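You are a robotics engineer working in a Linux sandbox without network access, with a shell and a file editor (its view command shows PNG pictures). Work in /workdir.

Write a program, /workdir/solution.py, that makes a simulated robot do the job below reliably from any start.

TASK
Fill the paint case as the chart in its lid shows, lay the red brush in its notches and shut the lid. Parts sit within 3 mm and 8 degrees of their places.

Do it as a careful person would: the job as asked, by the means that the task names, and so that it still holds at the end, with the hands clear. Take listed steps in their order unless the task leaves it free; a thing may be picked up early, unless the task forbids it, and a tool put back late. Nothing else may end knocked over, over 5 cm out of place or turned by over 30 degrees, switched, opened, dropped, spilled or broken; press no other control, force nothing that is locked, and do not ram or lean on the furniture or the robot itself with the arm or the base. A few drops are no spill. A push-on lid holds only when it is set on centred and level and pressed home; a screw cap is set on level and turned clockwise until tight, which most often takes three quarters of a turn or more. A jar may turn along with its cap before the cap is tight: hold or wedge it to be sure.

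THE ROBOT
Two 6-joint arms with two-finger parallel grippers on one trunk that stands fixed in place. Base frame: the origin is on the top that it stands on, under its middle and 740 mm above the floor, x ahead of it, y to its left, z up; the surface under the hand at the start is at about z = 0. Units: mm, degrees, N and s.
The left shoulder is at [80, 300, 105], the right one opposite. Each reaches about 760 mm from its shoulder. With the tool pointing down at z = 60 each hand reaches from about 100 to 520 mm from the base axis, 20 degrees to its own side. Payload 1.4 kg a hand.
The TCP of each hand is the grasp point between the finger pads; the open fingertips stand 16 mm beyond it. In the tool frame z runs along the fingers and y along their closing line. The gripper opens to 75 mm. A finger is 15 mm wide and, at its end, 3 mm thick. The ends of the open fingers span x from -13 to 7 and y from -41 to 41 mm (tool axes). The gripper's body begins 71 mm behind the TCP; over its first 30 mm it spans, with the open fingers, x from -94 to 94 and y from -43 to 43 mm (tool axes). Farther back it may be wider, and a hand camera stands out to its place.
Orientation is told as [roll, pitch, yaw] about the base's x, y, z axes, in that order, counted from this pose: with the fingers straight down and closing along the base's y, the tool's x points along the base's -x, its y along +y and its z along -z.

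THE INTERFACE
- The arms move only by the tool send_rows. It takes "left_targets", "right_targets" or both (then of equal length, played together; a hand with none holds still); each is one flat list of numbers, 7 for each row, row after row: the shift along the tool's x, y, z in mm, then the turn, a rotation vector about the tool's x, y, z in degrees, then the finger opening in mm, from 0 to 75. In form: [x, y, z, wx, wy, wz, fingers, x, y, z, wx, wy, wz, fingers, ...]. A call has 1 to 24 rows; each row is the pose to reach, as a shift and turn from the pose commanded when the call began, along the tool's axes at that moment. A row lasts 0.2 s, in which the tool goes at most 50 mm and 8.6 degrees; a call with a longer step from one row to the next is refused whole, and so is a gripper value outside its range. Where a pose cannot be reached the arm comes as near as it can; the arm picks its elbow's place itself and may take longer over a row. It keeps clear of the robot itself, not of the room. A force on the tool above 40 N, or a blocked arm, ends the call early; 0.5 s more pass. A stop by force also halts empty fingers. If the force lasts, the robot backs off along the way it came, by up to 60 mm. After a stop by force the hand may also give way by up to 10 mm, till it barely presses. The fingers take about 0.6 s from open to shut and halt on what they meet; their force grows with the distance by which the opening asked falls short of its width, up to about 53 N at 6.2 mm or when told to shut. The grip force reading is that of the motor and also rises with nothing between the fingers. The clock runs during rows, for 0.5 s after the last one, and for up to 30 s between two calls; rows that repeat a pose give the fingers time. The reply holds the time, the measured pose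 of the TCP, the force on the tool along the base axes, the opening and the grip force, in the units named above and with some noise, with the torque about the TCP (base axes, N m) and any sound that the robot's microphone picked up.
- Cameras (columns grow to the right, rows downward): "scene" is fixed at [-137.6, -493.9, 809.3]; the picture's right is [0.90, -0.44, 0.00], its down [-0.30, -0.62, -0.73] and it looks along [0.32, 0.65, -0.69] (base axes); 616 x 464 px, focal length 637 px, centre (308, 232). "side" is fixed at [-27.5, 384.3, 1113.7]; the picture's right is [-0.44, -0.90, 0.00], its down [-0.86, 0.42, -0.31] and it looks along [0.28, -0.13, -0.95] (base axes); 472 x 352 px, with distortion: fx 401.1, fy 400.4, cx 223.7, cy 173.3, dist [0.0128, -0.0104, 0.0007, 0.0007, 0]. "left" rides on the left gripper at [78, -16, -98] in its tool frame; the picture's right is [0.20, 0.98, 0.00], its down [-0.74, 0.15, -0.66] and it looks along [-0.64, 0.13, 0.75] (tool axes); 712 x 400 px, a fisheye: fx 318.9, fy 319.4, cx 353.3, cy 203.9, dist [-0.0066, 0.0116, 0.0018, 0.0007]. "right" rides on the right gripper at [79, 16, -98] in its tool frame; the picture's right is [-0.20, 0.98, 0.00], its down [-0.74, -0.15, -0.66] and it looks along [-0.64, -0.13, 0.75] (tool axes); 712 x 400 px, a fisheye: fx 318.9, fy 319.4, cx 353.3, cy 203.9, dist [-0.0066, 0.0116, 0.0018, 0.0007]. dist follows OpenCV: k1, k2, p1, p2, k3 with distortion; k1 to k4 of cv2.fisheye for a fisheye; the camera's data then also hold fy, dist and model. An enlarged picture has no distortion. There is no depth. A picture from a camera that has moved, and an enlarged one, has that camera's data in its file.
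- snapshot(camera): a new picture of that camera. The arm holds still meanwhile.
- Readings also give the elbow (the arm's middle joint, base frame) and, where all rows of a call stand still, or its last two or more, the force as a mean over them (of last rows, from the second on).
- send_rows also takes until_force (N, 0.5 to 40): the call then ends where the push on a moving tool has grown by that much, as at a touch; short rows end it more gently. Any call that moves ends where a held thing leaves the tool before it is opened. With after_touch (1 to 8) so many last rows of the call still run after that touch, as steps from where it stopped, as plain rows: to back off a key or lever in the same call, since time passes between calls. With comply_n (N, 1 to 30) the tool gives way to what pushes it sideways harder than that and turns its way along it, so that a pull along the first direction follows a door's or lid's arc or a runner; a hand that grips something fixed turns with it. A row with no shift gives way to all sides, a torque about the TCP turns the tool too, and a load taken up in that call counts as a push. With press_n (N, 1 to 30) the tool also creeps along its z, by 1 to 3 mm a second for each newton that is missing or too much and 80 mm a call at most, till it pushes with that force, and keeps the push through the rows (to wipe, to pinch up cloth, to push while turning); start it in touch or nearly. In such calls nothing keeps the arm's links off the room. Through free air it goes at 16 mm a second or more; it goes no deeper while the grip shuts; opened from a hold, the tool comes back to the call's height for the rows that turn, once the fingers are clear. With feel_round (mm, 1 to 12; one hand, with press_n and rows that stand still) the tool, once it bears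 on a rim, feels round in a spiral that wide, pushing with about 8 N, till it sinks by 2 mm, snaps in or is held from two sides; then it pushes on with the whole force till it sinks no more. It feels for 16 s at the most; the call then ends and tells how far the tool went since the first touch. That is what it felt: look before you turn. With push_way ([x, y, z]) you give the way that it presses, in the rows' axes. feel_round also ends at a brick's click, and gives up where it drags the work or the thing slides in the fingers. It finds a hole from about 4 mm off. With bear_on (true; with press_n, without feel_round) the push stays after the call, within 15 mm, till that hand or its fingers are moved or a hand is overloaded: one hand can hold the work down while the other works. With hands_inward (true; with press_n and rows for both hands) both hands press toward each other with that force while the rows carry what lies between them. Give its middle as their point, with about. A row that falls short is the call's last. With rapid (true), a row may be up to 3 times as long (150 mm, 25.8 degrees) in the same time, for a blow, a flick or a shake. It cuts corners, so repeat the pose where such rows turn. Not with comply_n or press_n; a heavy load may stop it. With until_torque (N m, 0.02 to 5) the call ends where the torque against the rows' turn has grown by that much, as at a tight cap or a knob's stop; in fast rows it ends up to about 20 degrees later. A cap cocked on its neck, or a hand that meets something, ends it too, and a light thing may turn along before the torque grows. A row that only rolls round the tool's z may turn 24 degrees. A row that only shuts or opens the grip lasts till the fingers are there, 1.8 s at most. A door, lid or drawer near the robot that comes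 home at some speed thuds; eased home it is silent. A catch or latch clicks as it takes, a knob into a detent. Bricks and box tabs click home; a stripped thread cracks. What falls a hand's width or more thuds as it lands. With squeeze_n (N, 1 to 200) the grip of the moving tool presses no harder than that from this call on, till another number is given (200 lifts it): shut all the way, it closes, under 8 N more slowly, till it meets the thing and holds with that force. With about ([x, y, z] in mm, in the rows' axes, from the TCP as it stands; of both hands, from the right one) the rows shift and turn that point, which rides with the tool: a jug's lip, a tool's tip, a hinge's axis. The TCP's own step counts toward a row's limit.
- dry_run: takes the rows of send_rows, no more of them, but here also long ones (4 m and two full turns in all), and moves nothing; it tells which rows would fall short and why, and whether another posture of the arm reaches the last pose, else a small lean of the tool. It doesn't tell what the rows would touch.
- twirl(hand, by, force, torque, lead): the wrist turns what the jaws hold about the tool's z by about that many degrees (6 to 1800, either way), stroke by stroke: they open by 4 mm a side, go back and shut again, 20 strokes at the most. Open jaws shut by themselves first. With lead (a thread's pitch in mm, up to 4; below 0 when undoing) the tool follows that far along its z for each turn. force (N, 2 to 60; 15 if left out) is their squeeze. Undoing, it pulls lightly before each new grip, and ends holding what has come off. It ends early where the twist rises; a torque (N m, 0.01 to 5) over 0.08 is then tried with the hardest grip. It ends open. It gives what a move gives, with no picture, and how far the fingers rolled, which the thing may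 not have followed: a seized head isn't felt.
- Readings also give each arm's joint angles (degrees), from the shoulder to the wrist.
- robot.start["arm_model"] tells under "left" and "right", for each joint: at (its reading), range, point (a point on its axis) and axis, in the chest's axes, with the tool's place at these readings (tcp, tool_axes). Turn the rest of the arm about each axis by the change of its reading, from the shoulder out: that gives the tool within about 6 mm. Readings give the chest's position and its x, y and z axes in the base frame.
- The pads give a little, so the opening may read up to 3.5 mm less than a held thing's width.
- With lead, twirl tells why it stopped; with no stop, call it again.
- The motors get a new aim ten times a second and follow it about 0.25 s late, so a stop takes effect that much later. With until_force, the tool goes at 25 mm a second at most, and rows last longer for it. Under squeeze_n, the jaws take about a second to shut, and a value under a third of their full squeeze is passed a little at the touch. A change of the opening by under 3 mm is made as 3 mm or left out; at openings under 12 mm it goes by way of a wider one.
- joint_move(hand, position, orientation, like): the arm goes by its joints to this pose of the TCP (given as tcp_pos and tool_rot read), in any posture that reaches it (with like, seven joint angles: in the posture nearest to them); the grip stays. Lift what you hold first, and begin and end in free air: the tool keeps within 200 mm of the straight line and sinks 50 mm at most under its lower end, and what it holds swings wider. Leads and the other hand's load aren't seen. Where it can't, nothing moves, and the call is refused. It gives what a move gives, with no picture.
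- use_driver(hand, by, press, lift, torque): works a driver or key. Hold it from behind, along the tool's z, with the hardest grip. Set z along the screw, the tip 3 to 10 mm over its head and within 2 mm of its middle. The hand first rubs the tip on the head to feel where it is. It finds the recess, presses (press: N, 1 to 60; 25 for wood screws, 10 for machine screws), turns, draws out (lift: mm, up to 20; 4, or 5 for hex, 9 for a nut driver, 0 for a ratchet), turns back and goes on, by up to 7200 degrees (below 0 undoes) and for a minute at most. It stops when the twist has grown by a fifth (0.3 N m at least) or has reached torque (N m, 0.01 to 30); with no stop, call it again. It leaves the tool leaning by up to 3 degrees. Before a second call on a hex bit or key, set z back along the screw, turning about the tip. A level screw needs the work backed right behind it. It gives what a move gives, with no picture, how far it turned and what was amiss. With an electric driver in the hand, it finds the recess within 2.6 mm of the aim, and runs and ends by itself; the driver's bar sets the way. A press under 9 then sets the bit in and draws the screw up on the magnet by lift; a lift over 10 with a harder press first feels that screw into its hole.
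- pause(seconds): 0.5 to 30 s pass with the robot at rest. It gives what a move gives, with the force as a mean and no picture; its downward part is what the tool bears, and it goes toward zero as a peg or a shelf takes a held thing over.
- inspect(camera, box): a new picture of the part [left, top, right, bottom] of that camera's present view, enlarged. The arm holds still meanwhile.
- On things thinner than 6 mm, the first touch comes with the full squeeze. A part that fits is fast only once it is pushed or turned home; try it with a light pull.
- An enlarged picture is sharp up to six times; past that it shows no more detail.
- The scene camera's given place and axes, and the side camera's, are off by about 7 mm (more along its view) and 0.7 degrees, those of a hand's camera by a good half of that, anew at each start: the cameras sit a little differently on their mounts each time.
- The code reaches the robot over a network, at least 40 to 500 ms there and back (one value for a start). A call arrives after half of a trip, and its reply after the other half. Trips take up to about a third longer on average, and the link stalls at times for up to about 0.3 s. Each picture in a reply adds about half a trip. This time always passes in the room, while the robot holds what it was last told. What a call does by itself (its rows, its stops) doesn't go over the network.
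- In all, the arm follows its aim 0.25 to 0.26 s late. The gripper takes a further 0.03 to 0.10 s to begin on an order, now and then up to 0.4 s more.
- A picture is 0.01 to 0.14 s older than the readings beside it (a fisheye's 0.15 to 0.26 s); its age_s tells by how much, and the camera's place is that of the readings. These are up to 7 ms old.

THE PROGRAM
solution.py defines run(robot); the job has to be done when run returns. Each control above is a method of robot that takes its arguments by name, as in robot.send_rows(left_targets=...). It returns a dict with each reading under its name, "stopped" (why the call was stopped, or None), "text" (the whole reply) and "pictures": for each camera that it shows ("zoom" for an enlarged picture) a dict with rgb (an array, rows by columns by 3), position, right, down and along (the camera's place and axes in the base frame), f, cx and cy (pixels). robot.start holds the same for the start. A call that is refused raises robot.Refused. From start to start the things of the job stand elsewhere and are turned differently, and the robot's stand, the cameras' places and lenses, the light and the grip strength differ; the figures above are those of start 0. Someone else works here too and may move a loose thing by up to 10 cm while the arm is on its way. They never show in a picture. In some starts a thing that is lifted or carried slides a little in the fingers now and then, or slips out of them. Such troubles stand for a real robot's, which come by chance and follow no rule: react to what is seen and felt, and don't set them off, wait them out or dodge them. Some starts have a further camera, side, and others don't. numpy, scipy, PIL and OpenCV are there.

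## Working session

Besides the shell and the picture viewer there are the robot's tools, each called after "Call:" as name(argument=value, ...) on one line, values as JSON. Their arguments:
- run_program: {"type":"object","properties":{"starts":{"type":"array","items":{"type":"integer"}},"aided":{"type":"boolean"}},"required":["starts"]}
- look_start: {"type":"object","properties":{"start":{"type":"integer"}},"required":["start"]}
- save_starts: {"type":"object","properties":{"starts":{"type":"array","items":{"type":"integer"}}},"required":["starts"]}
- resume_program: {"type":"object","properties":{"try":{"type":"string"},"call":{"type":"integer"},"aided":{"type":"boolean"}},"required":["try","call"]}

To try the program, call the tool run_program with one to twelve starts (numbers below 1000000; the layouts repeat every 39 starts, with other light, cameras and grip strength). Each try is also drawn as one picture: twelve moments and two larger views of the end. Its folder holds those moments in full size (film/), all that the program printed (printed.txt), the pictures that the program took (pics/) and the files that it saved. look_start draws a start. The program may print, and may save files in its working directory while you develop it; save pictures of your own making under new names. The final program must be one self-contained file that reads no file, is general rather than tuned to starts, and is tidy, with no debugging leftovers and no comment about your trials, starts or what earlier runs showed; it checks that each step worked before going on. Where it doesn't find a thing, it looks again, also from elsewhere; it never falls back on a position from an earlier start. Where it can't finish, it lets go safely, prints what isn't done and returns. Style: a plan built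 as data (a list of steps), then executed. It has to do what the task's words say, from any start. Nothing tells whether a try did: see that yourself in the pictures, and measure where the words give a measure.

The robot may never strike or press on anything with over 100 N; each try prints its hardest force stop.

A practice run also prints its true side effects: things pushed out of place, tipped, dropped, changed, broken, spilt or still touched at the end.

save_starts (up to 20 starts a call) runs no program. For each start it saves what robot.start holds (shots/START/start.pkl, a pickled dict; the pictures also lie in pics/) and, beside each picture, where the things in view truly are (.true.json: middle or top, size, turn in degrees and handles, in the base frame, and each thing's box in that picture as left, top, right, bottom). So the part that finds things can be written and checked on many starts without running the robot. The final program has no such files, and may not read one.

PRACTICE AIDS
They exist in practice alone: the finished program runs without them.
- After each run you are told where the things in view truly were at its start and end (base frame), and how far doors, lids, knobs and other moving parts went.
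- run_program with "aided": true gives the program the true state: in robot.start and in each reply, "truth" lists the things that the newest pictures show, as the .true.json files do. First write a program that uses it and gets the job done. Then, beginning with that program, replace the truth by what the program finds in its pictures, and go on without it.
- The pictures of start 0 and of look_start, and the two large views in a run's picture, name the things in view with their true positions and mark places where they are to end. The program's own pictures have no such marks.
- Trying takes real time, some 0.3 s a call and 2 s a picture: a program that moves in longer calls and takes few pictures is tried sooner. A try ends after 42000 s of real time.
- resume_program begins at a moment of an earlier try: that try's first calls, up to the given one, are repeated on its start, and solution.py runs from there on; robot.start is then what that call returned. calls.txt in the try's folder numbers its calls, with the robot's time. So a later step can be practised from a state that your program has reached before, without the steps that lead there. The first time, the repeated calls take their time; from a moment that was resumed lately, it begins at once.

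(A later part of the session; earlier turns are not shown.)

```bash
cd /workdir && cat src/52_parts.py src/55_scene.py src/60_job.py
```

```text
# ---------------------------------------------------------------------------
# The parts that are moved
# ---------------------------------------------------------------------------

def colour_gap(a, b, shade=0.28):
    """How unlike two colours are, in standard deviations; shade may dim either by a share, and gloss may pale it."""
    a, b = np.broadcast_arrays(np.maximum(a, 0) + 0.1, np.maximum(b, 0) + 0.1)
    middle = np.sqrt(a * b)
    causes = np.stack([(1 - 0.1 / middle) * np.asarray(shade)[..., None], 0.055 / middle], -1)
    spread = causes @ np.swapaxes(causes, -1, -2) + np.eye(3) * (0.035 + 0.008 / middle[..., None]) ** 2
    d = np.log(a / b)[..., None]
    return np.sqrt((d * np.linalg.solve(spread, d)).sum((-1, -2)))


def best_colour(readings):
    """The median of (sharpness, colour) readings, in which the sharp ones count most."""
    weights, colours = np.array([sharpness ** 2 for sharpness, _ in readings]), np.array([c for _, c in readings])
    return colours[np.argmin(norm(colours[:, None] - colours) @ weights)]


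@dataclass
class Grip:
    """The tool's frame in a part's frame, the part's width, the opening to come down with, and how it is liked."""
    tool: np.ndarray
    width: float
    opening: float
    liking: float


def grip_frame(heading, pitch, lowest):
    """A tool frame with the pads' ends over the origin and the fingers' lowest corner at a height."""
    r = rot(2, heading) @ rot(1, pitch) @ TOOL_DOWN
    corners = np.array([(TIP_FRONT, 0, TIP_Z), (TIP_BACK, 0, TIP_Z), (-13, 0, 6)]) @ r.T
    x, y, _ = r @ (-1, 0, 12)
    return frame(r, (-x, -y, lowest - corners[:, 2].min()))


GAPE, NARROW_GAPE = 16.0, 7.0
PITCHES = (-60, -50, -40, -30, -20, -10, 0, 10, 20, 30, 40)


@dataclass(eq=False)
class Pan:
    """pose is None while a hand holds it; doubt tells how far off it may be."""
    pose: np.ndarray
    doubt: float
    readings: list = field(default_factory=list)

    NAME, SQUEEZE, MIDDLE = "pan", 30, (0, 0, PAN[2] / 2)
    BALLS = balls(grid((-12, 0, 12), (-18, 0, 18), (0, 15)), 0)
    block, edges = staticmethod(pan_block), staticmethod(pan_edges)

    @property
    def colour(self):
        return best_colour(self.readings)

    @property
    def seen_closely(self):
        return any(sharpness > CLOSE for sharpness, _ in self.readings)

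    def grips(self):
        lowest, gape = (7.0, GAPE) if self.pose[2, 3] < 1.5 else (8.5, NARROW_GAPE)
        return [Grip(grip_frame(heading, pitch, lowest), width, width + gape, liking - 0.06 * abs(pitch - 5))
                for headings, width, liking in (((0, 180), PAN[1], 0.0), ((90, 270), PAN[0], -2.0))
                for heading in headings for pitch in PITCHES]

    def locate(self, picture):
        guess = seek(lambda poses: likeness(picture, poses, PAN_MARKS, PAN_SOLID)[0], self.pose,
                     [moves(9, 3, 10, 5), moves(2, 1, 4, 2)])[0] if self.pose[2, 3] < 1.5 else self.pose
        return fit_pan(picture, guess, 2.5, (5, 5, 5, 4, 4, 4))


@dataclass(eq=False)
class Brush:
    """Its x runs from the middle toward the bristles."""
    pose: np.ndarray
    doubt: float

    NAME, SQUEEZE, MIDDLE = "brush", 20, (0, 0, 0)
    BALLS = balls(line((-74, 0, 0), (74, 0, 0), 12), BRUSH_RADIUS)
    block, edges = staticmethod(brush_block), staticmethod(brush_edges)

    def grips(self):
        lowest, width = -min(5.0, self.pose[2, 3] - 1.2), 2 * BRUSH_RADIUS
        opening = width + (NARROW_GAPE if self.pose[2, 3] == LAID_Z else GAPE)
        return [Grip(shift(x) @ grip_frame(heading, pitch, lowest), width, opening, -0.06 * abs(pitch) - 0.1 * abs(x))
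                for heading in (0, 180) for pitch in PITCHES for x in (-15, 0, 15)]

    def locate(self, picture):
        guesses = [seek(lambda poses: likeness(picture, poses, BRUSH_MARKS)[0], picture.at_height(self.pose, z),
                        [moves(12, 2, 6, 2), moves(2, 1, 1, 1)])[0] for z in (REST_Z, 11.0, BRUSH_RADIUS)]
        fits = [fit_brush(picture, guess, 4.5, 4.0) for guess in guesses]
        return max(filter(None, fits), key=lambda fit: fit.found * fit.share, default=None)


class Load:
    """A part in a hand. gripped is its frame in the tool's as the pads squared it, held that as last seen."""

    SLIPS = shift(z=12) @ from_vector(grid((0, -4, 4), (0,), (0, 4, 8), (0,), (0, -12, 12), (0,))) @ shift(z=-12)

    def __init__(self, part, seen, width):
        self.part, self.width = part, width
        self.closing = np.abs(seen[1, :3]) == np.abs(seen[1, :3]).max()
        axis = seen[:3, :3] @ self.closing
        square = Rotation.from_rotvec(np.cross(axis * np.sign(axis[1]), (0, 1, 0))).as_matrix()
        self.gripped = self.held = frame(square @ seen[:3, :3], seen[:3, 3])
        self.held[1, 3] -= apply(self.held, part.MIDDLE)[1]

    def balls(self):
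        return np.column_stack([apply(self.held, self.part.BALLS[:, :3]), self.part.BALLS[:, 3]])

    def find(self, picture, tool):
        """See how the part sits now. Between the pads it can only slide along them and turn about the closing line."""
        def fit(guess, slide, turn):
            spread = np.r_[np.where(self.closing, 0.4, slide), np.where(self.closing, turn, 0.7)]
            return fit_edges(picture, tool @ guess, self.part.edges, reaches(picture, tool, 2.0), spread)

        best = fit(self.gripped, 0.7, 1.0)
        if best.share < 0.8:
            slipped = max((fit(slip @ self.gripped, 3.0, 6.0) for slip in self.SLIPS), key=lambda f: f.found * f.share)
            dbg('  load %.2f/%d slipped %.2f/%d' % (best.share, best.shown, slipped.share, slipped.shown))  #D
            if slipped.found > 1.2 * best.found and slipped.share > 0.5:
                best, self.gripped = slipped, inv(tool) @ slipped.pose
        if best.share < 0.42:
            raise Awkward(f"the {self.part.NAME} is not seen in the hand")
        self.held = inv(tool) @ best.pose


# ---------------------------------------------------------------------------
# What is known of the things
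# ---------------------------------------------------------------------------

ALIKE = 3.6


class Scene:
    """The things on the table, kept up to date from each wide picture."""

    def __init__(self, trodden):
        self.table, self.trodden = Table(), trodden
        self.case, self.case_doubt, self.lid, self.seen_shut = None, np.inf, LID_OPEN, False
        self.swatches = [[] for _ in WELLS]
        self.pans, self.filled = [], {}
        self.brush, self.rest, self.brush_height, self.brush_laid = None, None, REST_Z, False

    def lid_blocks(self):
        return [] if self.case is None else lid_blocks(self.case, self.lid)

    def lying(self):
        """The loose parts that no hand holds."""
        return [part for part in self.pans + [self.brush] if part and part.pose is not None]

    def in_case(self, pose):
        return self.case is not None and (np.abs(apply(inv(self.case), pose[:3, 3])[:2]) < CASE_HALF).all()

    def low_blocks(self, without=None):
        boxes = [part.block(part.pose) for part in self.lying() if part is not without]
        if self.case is not None:
            boxes += case_blocks(self.case) + notch_blocks(self.case)
            boxes += [pan_block(self.case @ SEATS[k]) for k in self.filled]
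        return boxes + ([] if self.rest is None else rest_blocks(self.rest))

    def obstacles(self, without=None):
        """Till the case is found, its lid may stand anywhere."""
        lid = self.lid_blocks() or [block(HERE, (170, -900, 0), (900, 900, 175))]
        return self.low_blocks(without) + lid + [self.table]

    def complete(self):
        return self.brush and len(self.assignment()) + len(self.filled) == len(WELLS)

    def take_in(self, picture, arm=None):
        """Bring everything up to date from a wide picture. Gives the case's fit in it, or None."""
        case = self.track_case(picture, arm)
        self.track_pans(picture, arm)
        self.track_brush(picture)
        self.table.add(picture, self.lid_blocks())
        self.update_table()
        return case

    def update_table(self):
        lid = [] if self.case is None else lid_blocks(self.case, LID_OPEN)[:1]
        self.table.update(self.low_blocks() + lid + self.trodden + FOOT_PLATES)

    def track_case(self, picture, arm):
        """Find the case in a picture, near where it was if that is known. Gives the fit or None."""
        if self.case is None:
            self.table.add(picture, [])
            places = Table.CELLS[::2, ::2][cv2.erode(np.uint8(~self.table.bare), disc(11))[::2, ::2] > 0]
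            places = places[picture.shows(picture.pixels(places)) & (picture.sharpness(places) > 0.42)]
            places = places[(norm(places - (350, 0, 0)) < 420) & (places[:, 0] > 130)]
            guesses = level_frames(places, range(0, 360, 6))
            fit = find_case(picture, guesses, FINE_STAGES, self.filled, self.lid) if len(places) else None
        elif self.lid == 0:
            fit = find_shut_case(picture, self.case)
            self.seen_shut |= fit is not None
            if fit is None and find_case(picture, self.case[None], NEAR_STAGES, self.filled, LID_OPEN):
                self.lid = LID_OPEN
            return fit
        else:
            fit = self.refind_case(picture)
        if fit is None:
            return None
        if arm:
            arm.learn(picture, fit, is_case=True)
        doubt = picture.doubt(fit.pose[:3, 3])
        if self.case is None or doubt < self.case_doubt + 8 or norm(fit.pose[:2, 3] - self.case[:2, 3]) > 1.5 * doubt:
            self.place_case(arm.reckoning.case if arm else fit.pose, doubt)
        for k, readings in enumerate(self.swatches if self.lid == LID_OPEN else []):
            colour = swatch_colour(picture, fit.pose, k)
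            if colour is not None:
                readings.append((picture.sharpness(fit.pose[:3, 3]), colour))
        return fit

    def place_case(self, pose, doubt):
        """Parts that lie in the case go along with it."""
        case = level(pose)
        for part in self.lying():
            if self.in_case(part.pose):
                part.pose = case @ inv(self.case) @ part.pose
        self.case, self.case_doubt = case, doubt

    def seat(self, pan, well):
        self.pans.remove(pan)
        self.filled[well] = pan

    def unseat(self, well, pose):
        """Count a well's pan as loose again; pose is in the case's frame."""
        self.pans.append(self.filled.pop(well))
        self.pans[-1].pose = self.case @ pose

    def lose(self, part, pose):
        """Forget a part that has fallen at this pose, so that it is looked for."""
        self.pans = [pan for pan in self.pans if pan is not part]
        self.brush = None if part is self.brush else self.brush
        self.table.unseen[norm(Table.CELLS[..., :2] - pose[:2, 3]) < 90] = 1.0

    def refind_case(self, picture):
        tray = apply(self.case, grid(np.linspace(-110, 110, 7), (-60, -14, 42), (TRAY_Z,)))
        if (picture.shows(picture.pixels(tray)) & in_sight(tray, picture.pose[:3, 3], self.lid_blocks())).sum() < 4:
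            return None
        near = find_case(picture, self.case[None], NEAR_STAGES, self.filled, self.lid)
        if near and near.share > 0.78:
            return near
        far = find_case(picture, self.case @ moves(120, 7, 30, 5), FINE_STAGES, self.filled, self.lid)
        return max(filter(None, (near, far)), key=lambda fit: fit.found * fit.share, default=None)

    def track_pans(self, picture, arm):
        """Merge the pans in a picture with the known ones; forget those in whose place it shows bare table."""
        places = Table.CELLS[40:-20, 30:-30].reshape(-1, 3)
        if self.case is not None:
            places = places[case_blocks(self.case)[0].distance(places) > 8]
        sightings = []
        for fit in find_pans(picture, places):
            colour, doubt = pan_colour(picture, fit.pose), picture.doubt(fit.pose[:3, 3])
            if colour is not None and doubt < 45:
                sightings.append(Pan(level(fit.pose), doubt, [(picture.sharpness(fit.pose[:3, 3]), colour)]))
        lying = [pan for pan in self.pans if pan.pose is not None]
        costs = np.array([[norm(new.pose[:2, 3] - old.pose[:2, 3]) / (12 + new.doubt + old.doubt)
                           + colour_gap(new.colour, old.colour) / 5 for old in lying] for new in sightings])
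        costs = np.minimum(costs.reshape(len(sightings), len(lying)), 1.4)
        pairs = [(sightings[i], lying[j]) for i, j in zip(*linear_sum_assignment(costs)) if costs[i, j] < 1.4]
        for new, old in pairs:
            old.readings += new.readings
            if new.doubt < old.doubt + 3:
                old.pose, old.doubt = new.pose, new.doubt
        met = [pan for pair in pairs for pan in pair]
        self.pans = [pan for pan in self.pans if pan in met or pan not in lying or not self.gone(picture, pan)]
        self.pans += [pan for pan in sightings if pan not in met]

    @staticmethod
    def gone(picture, part):
        """Whether the picture shows bare table all over where a part should be."""
        place = part.pose[:3, 3] * (1, 1, 0)
        reach = 1 + picture.doubt(place) / 2
        pixels = picture.pixels(place + grid((-reach, 0, reach), (-reach, 0, reach), (8,)))
        return (picture.sharpness(place) > 0.6 and picture.shows(pixels, 12).all()
                and picture.sample(pixels, picture.kinds[GREEN]).mean() > 0.85)

    def track_brush(self, picture):
        """The brush is taken to lie on its rest till a hand has had it."""
        known = self.brush
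        if self.brush_laid or known and known.pose is None:
            self.brush_height = BRUSH_RADIUS
            return
        fit = find_brush(picture, self.brush_height)
        if fit is None:
            self.brush = None if known and self.gone(picture, known) else known
            return
        pose = picture.at_height(fit.pose, LAID_Z if self.in_case(fit.pose) else self.brush_height)
        doubt = picture.doubt(pose[:3, 3])
        whole = picture.shows(picture.pixels(apply(pose, [(x, 0, 0) for x in (-BRUSH_HALF, *FERRULE)]))).all()
        if known is None or norm(pose[:2, 3] - known.pose[:2, 3]) > (15 + 2 * doubt if whole else 70) or (
                whole and doubt < known.doubt + 3):
            self.brush = known or Brush(pose, doubt)
            self.brush.pose, self.brush.doubt = pose, doubt
            self.rest = level(pose) if pose[2, 3] == REST_Z else self.rest

    def assignment(self):
        """For each empty well whose colour has been found, the pan."""
        wells = [k for k, readings in enumerate(self.swatches) if readings and k not in self.filled]
        if not wells or not self.pans:
            return {}
        chart = np.array([best_colour(self.swatches[k]) for k in wells])
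        shade = np.array([0.15 if pan.seen_closely else 0.28 for pan in self.pans])
        costs = np.minimum(colour_gap(chart[:, None], np.array([pan.colour for pan in self.pans]), shade), ALIKE)
        return {wells[i]: self.pans[j] for i, j in zip(*linear_sum_assignment(costs ** 2)) if costs[i, j] < ALIKE}

    def hiding_places(self):
        """Points on the table where something may still lie unseen, each with how likely that is."""
        weight = self.table.unseen * ~self.table.under(self.low_blocks() + FOOT_PLATES, 10)
        weight = cv2.erode(weight, disc(2))[::4, ::4]
        places = Table.CELLS[::4, ::4] + (0, 0, 8)
        middle = (330, 0, 0) if self.case is None else self.case[:3, 3]
        weight = weight * ramp(norm(places - middle), 620, 380)
        weight *= ramp(np.minimum(*(norm(places - arm_base(side)) for side in SIDE)), 760, 640)
        weight *= np.where(self.table.at(self.table.to_edge, places) > 0, 1.0, 0.15)
        return places[weight > 0.01], weight[weight > 0.01]


# ---------------------------------------------------------------------------
# Getting about and looking round
# ---------------------------------------------------------------------------

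def other(side):
    return "right" if side == "left" else "left"


def shifted(before, after, period=360):
    return norm(before[:2, 3] - after[:2, 3]) > 16 or abs(wrap(yaw_of(before) - yaw_of(after), period)) > 9


class Rig:
    """The two arms and the cameras in the scene."""

    def __init__(self, robot):
        self.robot, self.rng = robot, np.random.default_rng(0)
        self.reckoning = Reckoning()
        self.arms = {side: Arm(robot, side, self.reckoning) for side in SIDE}
        self.scene = Scene([arm.shadow() for arm in self.arms.values()] + [block(HERE, (-50, -50, 0), (50, 50, 1))])
        self.fixed = {name: Picture(data) for name, data in robot.start["pictures"].items() if name not in SIDE}

    def space(self, arm, opening, without=None, other_at=None, loaded=True):
        """The room for an arm; other_at is a tool frame at which to imagine the other arm."""
        mate = self.arms[other(arm.side)]
        return Space(arm.side, self.scene.obstacles(without), opening, arm.load_balls() if loaded else None,
                     mate.balls(other_at), arm.spoilt)

    def travel(self, arm, goal, opening=None, wary=False):
        """Go to a tool frame by a clear way. If wary, stop short of it to see that the case has stayed put."""
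        opening = arm.opening if opening is None else opening
        way = self.space(arm, arm.width if arm.load else max(opening, arm.opening)).way(arm.aim, goal, self.rng)
        if way is None:
            raise Setback(f"no clear way for the {arm.side} arm")
        pace = 2.0 if arm.load else 3.5
        far = np.flatnonzero(norm(way[:, :3, 3] - goal[:3, 3]) > 90)
        if wary and len(far) > 3:
            arm.move(way[:far[-1] + 1], opening, pace)
            case, way = self.scene.case, way[far[-1] + 1:]
            self.glance(arm)
            if shifted(case, self.scene.case):
                raise Moved("the case")
        arm.move(way, opening, pace)

    def berth(self, arm):
        """A place near its own base where an arm is out of the way."""
        space = Space(arm.side, self.scene.obstacles(), OPEN)
        out = SIDE[arm.side]
        tools = space.tools([(bearing * out, radius, z, 0, pitch, 0) for bearing in (30, 10, -10, -30)
                             for radius in (190, 240) for z, pitch in ((130, -10), (205, -25))])
        return tools[np.argmax(np.minimum(space.gaps(tools), 20) - 0.1 * np.arange(len(tools)))]

    def park(self, arm):
        berth = self.berth(arm)
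        if norm(arm.aim[:3, 3] - berth[:3, 3]) > 10 or norm(to_vector(inv(arm.aim) @ berth)[3:]) > 5:
            self.travel(arm, berth)

    def hide_robot(self, picture, looking=None):
        for arm in self.arms.values():
            centres, radii = arm.balls()
            count = sum(map(len, LINK_BALLS[:2])) if arm is looking else len(radii)
            picture.hide_balls(centres[:count], np.maximum(radii[:count], 9))
        for post in POSTS:
            centres = line(post.a, post.b, 20)
            picture.hide_balls(centres, np.full(len(centres), post.radius))
        return picture

    def glance(self, arm):
        """Take in a wide picture from a hand's camera."""
        picture = self.hide_robot(arm.glance(), arm)
        if arm.load:
            arm.hide_load(picture, 6.0)
        return picture, self.scene.take_in(picture, arm)

    def zoom_fixed(self, name, middle, reach):
        """Take in a fixed camera's enlarged picture of a square on the table, if that is in its view."""
        lens = self.fixed[name]
        pixels = lens.pixels(middle + grid((-reach, reach), (-reach, reach), (0, 30)))
        low, high = np.clip(pixels.min(0), 0, lens.size), np.clip(pixels.max(0), 0, lens.size)
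        if (high - low).min() > 25 and np.abs(pixels).max() < 5000:
            zoom = self.robot.inspect(camera=name, box=np.r_[low, high].astype(int).tolist())["pictures"]["zoom"]
            self.scene.take_in(self.hide_robot(Picture(zoom, lens.gain)))

    def scan_fixed(self):
        """Go over the table with the fixed cameras wherever something may still be hiding."""
        for name, lens in self.fixed.items():
            picture = self.hide_robot(Picture(self.robot.snapshot(camera=name)["pictures"][name], lens.gain))
            self.scene.take_in(picture)
            tiles = list(grid((20, 290, 540), (-420, -140, 140, 420), (0,)))
            while tiles and not self.scene.complete():
                places, weights = self.scene.hiding_places()
                weights = weights * picture.shows(picture.pixels(places)) * (self.scene.table.at(
                    self.scene.table.to_edge, places) > 0) * in_sight(places, picture.pose[:3, 3], self.scene.lid_blocks())
                gains = [weights @ (np.abs(places - tile)[:, :2].max(1) < 150) for tile in tiles]
                if max(gains) < 1.0:
                    break
                self.zoom_fixed(name, tiles.pop(int(np.argmax(gains))), 175)

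    def view(self, places, weights, normal=(0, 0, 1), least=0.5, sides=tuple(SIDE)):
        """Move a hand to where its camera sees most of the places, and take that in. False if there is no such view."""
        if len(places) > 350:
            chosen = self.rng.choice(len(places), 350, p=weights / weights.sum())
            places, weights = places[chosen], np.full(350, weights.sum() / 350)
        offers = []
        for arm in (self.arms[side] for side in sides if not self.arms[side].load and self.arms[side].at_lid is None):
            space = self.space(arm, OPEN)
            options = self.rng.uniform((-130, 130, 70, -118, -60, -40), (130, 620, 330, 118, 15, 40), (4000, 6))
            options = options[joint_room(joints_of(arm.side, space.tools(options))) > 6]
            cameras = space.tools(options) @ arm.mount
            way = cameras[:, None, :3, 3] - places
            worth = (arm.lens.shows(arm.lens.project(apply(inv(cameras), places)), 30) * ramp(norm(way), 640, 330)
                     * ramp((unit(way) * normal).sum(-1), 0.2, 0.6)
                     * in_sight(places, cameras[:, None, :3, 3], self.scene.lid_blocks()[:1])) @ weights
            rating = worth / (1 + space.length(options, space.coordinates(arm.aim)) / 2500)
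            best = np.argsort(-rating)[:200]
            best = best[(space.gaps(space.tools(options[best])) > 18) & (worth[best] > least)]
            offers += [(rating[k], arm, space, space.tools(options[k])) for k in best[:3]]
        for _, arm, space, tool in sorted(offers, key=lambda offer: -offer[0]):
            way = space.way(arm.aim, tool, self.rng)
            if way is not None:
                arm.move(way, OPEN, pace=3.5)
                self.glance(arm)
                return True
        return False

    def look_again(self, found):
        """Search afresh for something that is not where it was."""
        self.scene.table.unseen = np.maximum(self.scene.table.unseen, 0.15)
        self.scan_fixed()
        for _ in range(8):
            if found() or not self.view(*self.scene.hiding_places()):
                break
```

```bash
cd /workdir && cat src/62_carry.py
```

```text
# ---------------------------------------------------------------------------
# Choosing how to move a part
# ---------------------------------------------------------------------------

STANDOFF = (60.0, 35.0)


@dataclass
class Move:
    rating: float
    arm: Arm
    grip: Grip
    goal: np.ndarray


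def rate_stops(space, tools):
    """How well a hand can come down to each tool frame, by its clearance and its joints' room; -inf if not at all."""
    stops = np.array([shift(z=z) @ tools for z in (0.0, 7.0, STANDOFF[-1])])
    room = joint_room(joints_of(space.side, stops)).min(0)
    ratings = np.full(len(tools), -np.inf)
    worth = np.flatnonzero(room > 4)
    if len(worth):
        down, low, high = space.gaps(stops[:, worth]).reshape(3, -1)
        gap = np.minimum(low, high)
        reach = norm(tools[worth, :2, 3] - arm_base(space.side)[:2])
        rating = np.minimum(gap, 9) + 0.4 * np.minimum(room[worth], 14) - 0.008 * reach - 2 * np.maximum(4 - gap, 0)
        ratings[worth] = np.where((down > 0.3) & (gap > 1.5), rating - space.dislike(tools[worth]), -np.inf)
    return ratings


def release_opening(width):
    """Between two seated pans of a row, and beside the brush, the fingers have little room."""
    return width + (12.0 if width == PAN[1] else NARROW_GAPE)


def free_arms(rig):
    """Each arm that may pick something up, with where the other one will be meanwhile."""
    for arm in rig.arms.values():
        mate = rig.arms[other(arm.side)]
        if arm.at_lid is None:
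            yield arm, rig.berth(mate) if mate.at_lid is None else mate.at_lid


def ways_to_pick(rig, part):
    """For each free arm: the other arm's place, and the rated grips by which it can take the part, best first."""
    grips = part.grips()
    for arm, other_at in free_arms(rig):
        rated = []
        for opening in {grip.opening for grip in grips}:
            some = [grip for grip in grips if grip.opening == opening]
            ratings = rate_stops(rig.space(arm, opening, part, other_at, False), part.pose @ [g.tool for g in some])
            rated += [(rating + grip.liking, grip) for rating, grip in zip(ratings, some) if rating > -np.inf]
        yield arm, other_at, sorted(rated, key=lambda pair: -pair[0])


def ways_to_move(rig, part, goals, most_grips=99):
    """The ways in which one hand can bring a part to one of the goals, best first."""
    found = []
    for arm, other_at, rated in ways_to_pick(rig, part):
        for rating, grip in rated[:most_grips]:
            ratings = rate_stops(rig.space(arm, release_opening(grip.width), part, other_at, False), goals @ grip.tool)
            found += [Move(rating + more, arm, grip, goal) for more, goal in zip(ratings, goals) if more > -np.inf]
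    return sorted(found, key=lambda move: -move.rating)


def free_spots(rig, part, count):
    """Level frames on bare table, well away from everything, the nearer ones to the part first."""
    scene = rig.scene
    places = np.column_stack([rig.rng.uniform((90, -450), (520, 450), (700, 2)), np.zeros(700)])
    size = part.block(HERE).half[:2].max()
    gaps = [o.distance(places) for o in scene.low_blocks(part) + FOOT_PLATES]
    gaps += [o.distance(places) - 50 for o in POSTS + [scene.table]] + [scene.table.at(scene.table.to_edge, places) - 40]
    gaps += [o.distance(places + (0, 0, z)) - 45 for o in lid_blocks(scene.case, LID_OPEN) for z in (0, 150)]
    places = places[(np.min(gaps, 0) > size + 22) & scene.table.at(scene.table.bare, places)]
    middle = (part.pose[:3, 3] + (280, 0, 0)) / 2
    places = places[np.argsort(norm(places - middle) * rig.rng.uniform(0.4, 1, len(places)))[:count]]
    height = BRUSH_RADIUS if isinstance(part, Brush) else 0.0
    return frame(rot(2, rig.rng.uniform(0, 360, len(places))), places + (0, 0, height))


def ways_to_set_aside(rig, part):
    spots = free_spots(rig, part, 12)
    return ways_to_move(rig, part, (spots[:, None] @ frame(rot(2, np.arange(0, 360, 60)))).reshape(-1, 4, 4), 5)


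def way_by_table(rig, part, goals):
    """A move to a free spot from which one more move brings the part to a goal, or None."""
    found, tried, lying = [], [], part.pose
    for move in ways_to_set_aside(rig, part):
        if len(tried) < 14 and sum(norm(move.goal[:2, 3] - spot[:2, 3]) < 1 for spot in tried) < 3:
            tried.append(move.goal)
            part.pose = move.goal
            found += [(move.rating + 2 * onward.rating, move) for onward in ways_to_move(rig, part, goals)[:1]]
            part.pose = lying
            if len(found) > 3:
                break
    return max(found, key=lambda pair: pair[0], default=(0, None))[1]


# ---------------------------------------------------------------------------
# Picking up and putting down
# ---------------------------------------------------------------------------

def raised(rig, arm, tool, opening, heights, without=None):
    """The tool frame lifted by the first of the heights that leaves it room."""
    tools = np.array([shift(z=z) @ tool for z in heights])
    room = np.minimum(rig.space(arm, opening, without).gaps(tools), 2 * joint_room(joints_of(arm.side, tools)))
    return tools[np.argmax(np.minimum(room, 10) - 0.01 * np.arange(len(tools)))]


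def look_closely(rig, arm, part):
    """Measure a lying part from near by; gives its frame as this hand sees it."""
    picture = arm.look(apply(part.pose, (0, 0, 8)), 145 if isinstance(part, Pan) else 260)
    fit = part.locate(picture)
    if fit is None:
        rig.scene.lose(part, part.pose)
        raise Moved(f"the {part.NAME}")
    if isinstance(part, Pan):
        colour = pan_colour(picture, fit.pose)
        dbg('colour', np.array2string(colour, precision=2) if colour is not None else None, np.array2string(part.colour, precision=2), picture.sharpness(fit.pose[:3, 3]))  #D
        part.readings += [] if colour is None else [(picture.sharpness(fit.pose[:3, 3]), colour)]
        if part.pose[2, 3] < 1.5 and tilt_of(part.pose) < 1:
            arm.learn(picture, fit, is_case=False)
    return fit.pose


def pick(rig, part, move, still_wanted=lambda: True):
    arm, grip, scene = move.arm, move.grip, rig.scene
    mate, opening = rig.arms[other(arm.side)], grip.opening
    if mate.at_lid is None:
        rig.park(mate)
    planned, case = part.pose, scene.case
    rig.travel(arm, raised(rig, arm, planned @ grip.tool, opening, STANDOFF), opening, wary=near_lid(scene, planned))
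    rig.glance(arm)
    if part not in scene.pans + [scene.brush] or shifted(planned, part.pose, 180) or not still_wanted():
        raise Moved(f"the {part.NAME}")
    if shifted(case, scene.case):
        raise Moved("the case")
    if abs(wrap(yaw_of(part.pose) - yaw_of(planned))) > 90:
        if isinstance(part, Brush):
            raise Moved("the brush")
        part.pose = part.pose @ flat(0, 0, 180)
    if part.doubt > 10:
        part.pose = level(look_closely(rig, arm, part), part.pose[2, 3])
    arm.settle(shift(z=16) @ part.pose @ grip.tool)
    pose = look_closely(rig, arm, part)
    dbg('close', to_vector(inv(part.pose) @ pose), arm.offsets)  #D
    if not still_wanted():
        raise Setback("the pan is not of the colour that it seemed")
    arm.settle(pose @ grip.tool @ inv(arm.tool) @ arm.aim, (0, 0, -9.0))
    arm.move(opening=0, squeeze_n=part.SQUEEZE)
    if abs(arm.width + 1 - grip.width) > 3:
        arm.move(opening=opening)
        raise Setback(f"the fingers did not close on the {part.NAME}")
    arm.load, part.pose = Load(part, inv(arm.tool) @ pose, arm.width), None
    arm.move(raised(rig, arm, arm.aim, arm.width, (33.0, 25.0)), pace=1.2)


def near_lid(scene, pose):
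    return min(box.distance(pose[:3, 3] + (0, 0, 100)) for box in scene.lid_blocks()) < 170


def look_at_load(arm, measure=True):
    """A close picture with the held part marked as hidden in it, after finding anew how that sits in the fingers."""
    load = arm.load
    picture = arm.look(arm.tool[:3, 3], 190 if isinstance(load.part, Pan) else 260)
    if measure:
        load.find(picture, arm.tool)
    arm.hide_load(picture, 0.7)
    return picture


def let_go(rig, arm, opening):
    """Open the fingers and lift them clear."""
    load, arm.load = arm.load, None
    load.part.pose, load.part.doubt = arm.tool @ load.held, 6.0
    arm.move(opening=opening)
    arm.move([shift(z=12) @ arm.aim, raised(rig, arm, arm.aim, opening, (32.0, 24.0))], pace=0.8)


def set_down(rig, arm, goal):
    """Stand the held part on the table."""
    rig.travel(arm, raised(rig, arm, goal @ inv(arm.load.held), arm.width, (33.0, 25.0)))
    look_at_load(arm)
    part, held = arm.load.part, arm.load.held
    arm.move(shift(z=5) @ goal @ inv(held), pace=0.8)
    arm.lower(held[:3, 3], goal[2, 3] - 1.0, np.array([0, 0, 1.0]))
    let_go(rig, arm, arm.width + GAPE)
    part.pose = level(part.pose, goal[2, 3])
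    rig.glance(arm)


# ---------------------------------------------------------------------------
# Putting parts into the case
# ---------------------------------------------------------------------------

def measure_case(rig, arm, picture):
    """The case's frame as this hand sees it in a close picture."""
    scene = rig.scene
    fit = find_case(picture, scene.case[None], NEAR_STAGES, scene.filled, scene.lid)
    if fit is None:
        raise Moved("the case")
    arm.learn(picture, fit, is_case=True)
    scene.place_case(fit.pose, 4.0)
    return fit.pose


def approach(rig, arm, goals):
    """Bring the held part over the one of the goals (in the case's frame) that suits its grip, and give that goal."""
    scene, held = rig.scene, arm.load.held
    rig.park(rig.arms[other(arm.side)])
    ratings = rate_stops(rig.space(arm, arm.width + 3, loaded=False), shift(z=2) @ scene.case @ goals @ inv(held))
    if ratings.max() == -np.inf:
        raise Awkward(f"the {arm.load.part.NAME} cannot be put in as it is held")
    goal, case = goals[ratings.argmax()], scene.case
    rig.travel(arm, raised(rig, arm, case @ goal @ inv(held), arm.width, (30.0, 24.0)), wary=True)
    rig.glance(arm)
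    if shifted(case, scene.case):
        raise Moved("the case")
    return goal


class Seating:
    """A held pan on its way into a well, which leaves it only half a millimetre a side.

    The pan is tilted, its low corner dipped into the well and slid into the well's corner; then it can go down.
    gaps are from the low corner to the well's two walls, height is that corner's over the tray.
    """

    TILT, HOVER_GAP, DIP = (4.5, 6.0), 3.0, -1.6

    def __init__(self, rig, arm, well):
        self.rig, self.arm, self.mouth = rig, arm, shift(*WELLS[well], TRAY_Z)
        self.signs = np.where(apply(inv(rig.scene.case @ self.mouth), arm_base(arm.side))[:2] < 0, -1.0, 1.0)
        self.corner = np.r_[self.signs * PAN[:2] / 2, 0]
        self.measure()

    def measure(self, sunk=False):
        """A sunk pan's lower edges are hidden, so its place in the hand is then taken as it was."""
        arm = self.arm
        self.place = measure_case(self.rig, arm, look_at_load(arm, not sunk)) @ self.mouth
        self.pan = inv(self.place) @ arm.tool @ arm.load.held
        low = apply(self.pan, self.corner)
        self.gaps, self.height = WELL_HALF - self.signs * low[:2], low[2]
        dbg('gaps', self.gaps, 'h %.1f' % low[2], 'pan', to_vector(self.pan), 'held', to_vector(arm.load.held)[:3], 'sunk' * sunk)  #D

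    def posed(self, gaps, height, tilt=1.0):
        r = rot(1, self.TILT[1] * tilt * self.signs[0]) @ rot(0, -self.TILT[0] * tilt * self.signs[1])
        return frame(r, np.r_[self.signs * (np.array(WELL_HALF) - gaps), height]) @ shift(*-self.corner)

    def aim_for(self, pan):
        """The aim that moves the pan from where it was measured to this frame."""
        return self.place @ pan @ inv(self.place @ self.pan) @ self.arm.aim

    def hover(self):
        for n in range(7):
            wanted = self.posed(self.HOVER_GAP, 4.0 if self.height < 12 else 6.0)
            aim = between(self.arm.aim, self.aim_for(wanted), [1.0 if n < 2 else 0.7])[0]
            self.arm.settle(aim, self.place[:3, :3] @ np.r_[3 * self.signs, -6])
            self.measure()
            turn = to_vector(inv(wanted) @ self.pan)[3:]
            if (np.abs(self.gaps - self.HOVER_GAP).max() < 1.8 and 1 < self.height < 9
                    and abs(turn[2]) < 0.6 and norm(turn) < 1.8):
                break

    def slide(self):
        """Whether the low corner got into the well's corner."""
        up = self.place[:3, 2]
        self.arm.lower(apply(self.arm.load.held, self.corner), self.place[:3, 3] @ up + self.DIP, up)
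        step = np.r_[self.signs * (self.gaps + 2.8), 0]
        for _ in range(5):
            self.arm.move(shift(*self.place[:3, :3] @ step) @ self.arm.aim, pace=0.2)
            self.measure(sunk=True)
            if self.gaps.min() < (-2.2 if self.height < -1.0 else -0.9):
                break
            if self.gaps.max() < 0.75 and self.height < -0.6:
                return True
            step = np.r_[self.signs * (self.gaps + 0.8) * (self.gaps > 0.6), np.clip(self.DIP - self.height, -2, 1)]
        return False

    def sink(self):
        """Whether the pan went down."""
        self.arm.move([self.aim_for(self.posed(self.gaps, -4.5, 0.8)), self.aim_for(self.posed(self.gaps + 1, -7, 0.1))],
                      pace=0.25)
        self.measure(sunk=True)
        return self.pan[2, 3] < -2.5 and np.abs(self.pan[:2, 3]).max() < 2.8


def seat_pan(rig, arm, well):
    if approach(rig, arm, well_goals(well))[0, 0] < 0:
        arm.load.gripped = arm.load.gripped @ flat(0, 0, 180)
    for _ in range(4):
        seating = Seating(rig, arm, well)
        seating.hover()
        if seating.slide() and seating.sink():
            break
        arm.move(shift(z=14) @ arm.tool, pace=0.5)
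    else:
        raise Awkward("the pan did not go into its well")
    part = arm.load.part
    let_go(rig, arm, release_opening(PAN[np.abs(arm.load.held[1, :2]).argmax()]))
    confirm_seat(rig, arm, part, well)


def confirm_seat(rig, arm, pan, well):
    """See that the pan sits in its well, and that those beside it still do."""
    scene = rig.scene
    scene.seat(pan, well)
    picture = arm.look(apply(scene.case, SEATS[well, :3, 3]), 190)
    try:
        case = measure_case(rig, arm, picture)
    except Moved:
        scene.unseat(well, SEATS[well])
        raise
    for k in list(scene.filled):
        top = apply(case @ SEATS[k], loop(*PAN[:2] / 2, PAN[2], 4))
        if k == well or picture.shows(picture.pixels(top)).all() and picture.sharpness(top).mean() > 2.4:
            pose = find_lodged_pan(picture, case, SEATS[k])
            dbg('lodged', k, None if pose is None else to_vector(inv(SEATS[k]) @ pose))  #D
            if k == well if pose is None else not sits(pose, SEATS[k]):
                scene.unseat(k, SEATS[k] if pose is None else pose)
    if well not in scene.filled:
        raise Setback("the pan does not sit in its well")


def lay_in_notches(rig, arm):
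    scene, brush = rig.scene, arm.load.part
    goal = approach(rig, arm, BRUSH_GOALS)
    height = 14.0
    for _ in range(8):
        place = measure_case(rig, arm, look_at_load(arm)) @ goal
        off = inv(place) @ arm.tool @ arm.load.held
        ends = apply(off, [(-NOTCH_X, 0, 0), (NOTCH_X, 0, 0)])
        dbg('brush off', to_vector(off), 'held', to_vector(arm.load.held)[:3])  #D
        if abs(off[0, 3]) < 1.2 and np.abs(ends[:, 1]).max() < 1.5 and np.ptp(ends[:, 2]) < 2.5 and off[2, 3] < 11:
            break
        upright = frame(rot(0, np.degrees(np.arctan2(off[2, 1], off[2, 2]))), (0, 0, height))
        arm.settle(place @ upright @ inv(place @ off) @ arm.aim)
        height = 8.5
    arm.lower(arm.load.held[:3, 3], (place[:3, 3] + 0.5 * place[:3, 2]) @ place[:3, 2], place[:3, 2])
    let_go(rig, arm, release_opening(2 * BRUSH_RADIUS))
    brush.pose = scene.case @ goal
    confirm_brush(rig, arm)


def confirm_brush(rig, arm):
    scene, brush = rig.scene, rig.scene.brush
    picture = arm.look(brush.pose[:3, 3], 260)
    fit = brush.locate(picture)
    if fit is None:
        scene.lose(brush, brush.pose)
        raise Setback("the brush is not seen in its notches")
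    seen, hidden = inv(picture.pose) @ fit.pose, picture.hidden.copy()
    picture.hide(apply(seen, brush_block(HERE, 1.0).corners()))
    case, picture.hidden = measure_case(rig, arm, picture), hidden
    free = inv(case) @ picture.pose @ seen
    fit = fit_brush(picture, case @ level(free, LAID_Z), 3.0, 0.3)
    laid = free if fit is None else inv(case) @ fit.pose
    brush.pose = scene.case @ level(laid, LAID_Z)
    dbg('laid', to_vector(free), to_vector(laid))  #D
    scene.brush_laid = (norm(laid[:2, 3] - (0, NOTCH_Y)) < 2.2 and abs(yaw_of(laid)) < 3
                        and abs(free[2, 3] - LAID_Z) < 4 and tilt_of(free) < 3.5)
    if not scene.brush_laid:
        raise Setback("the brush does not lie right in its notches")
```

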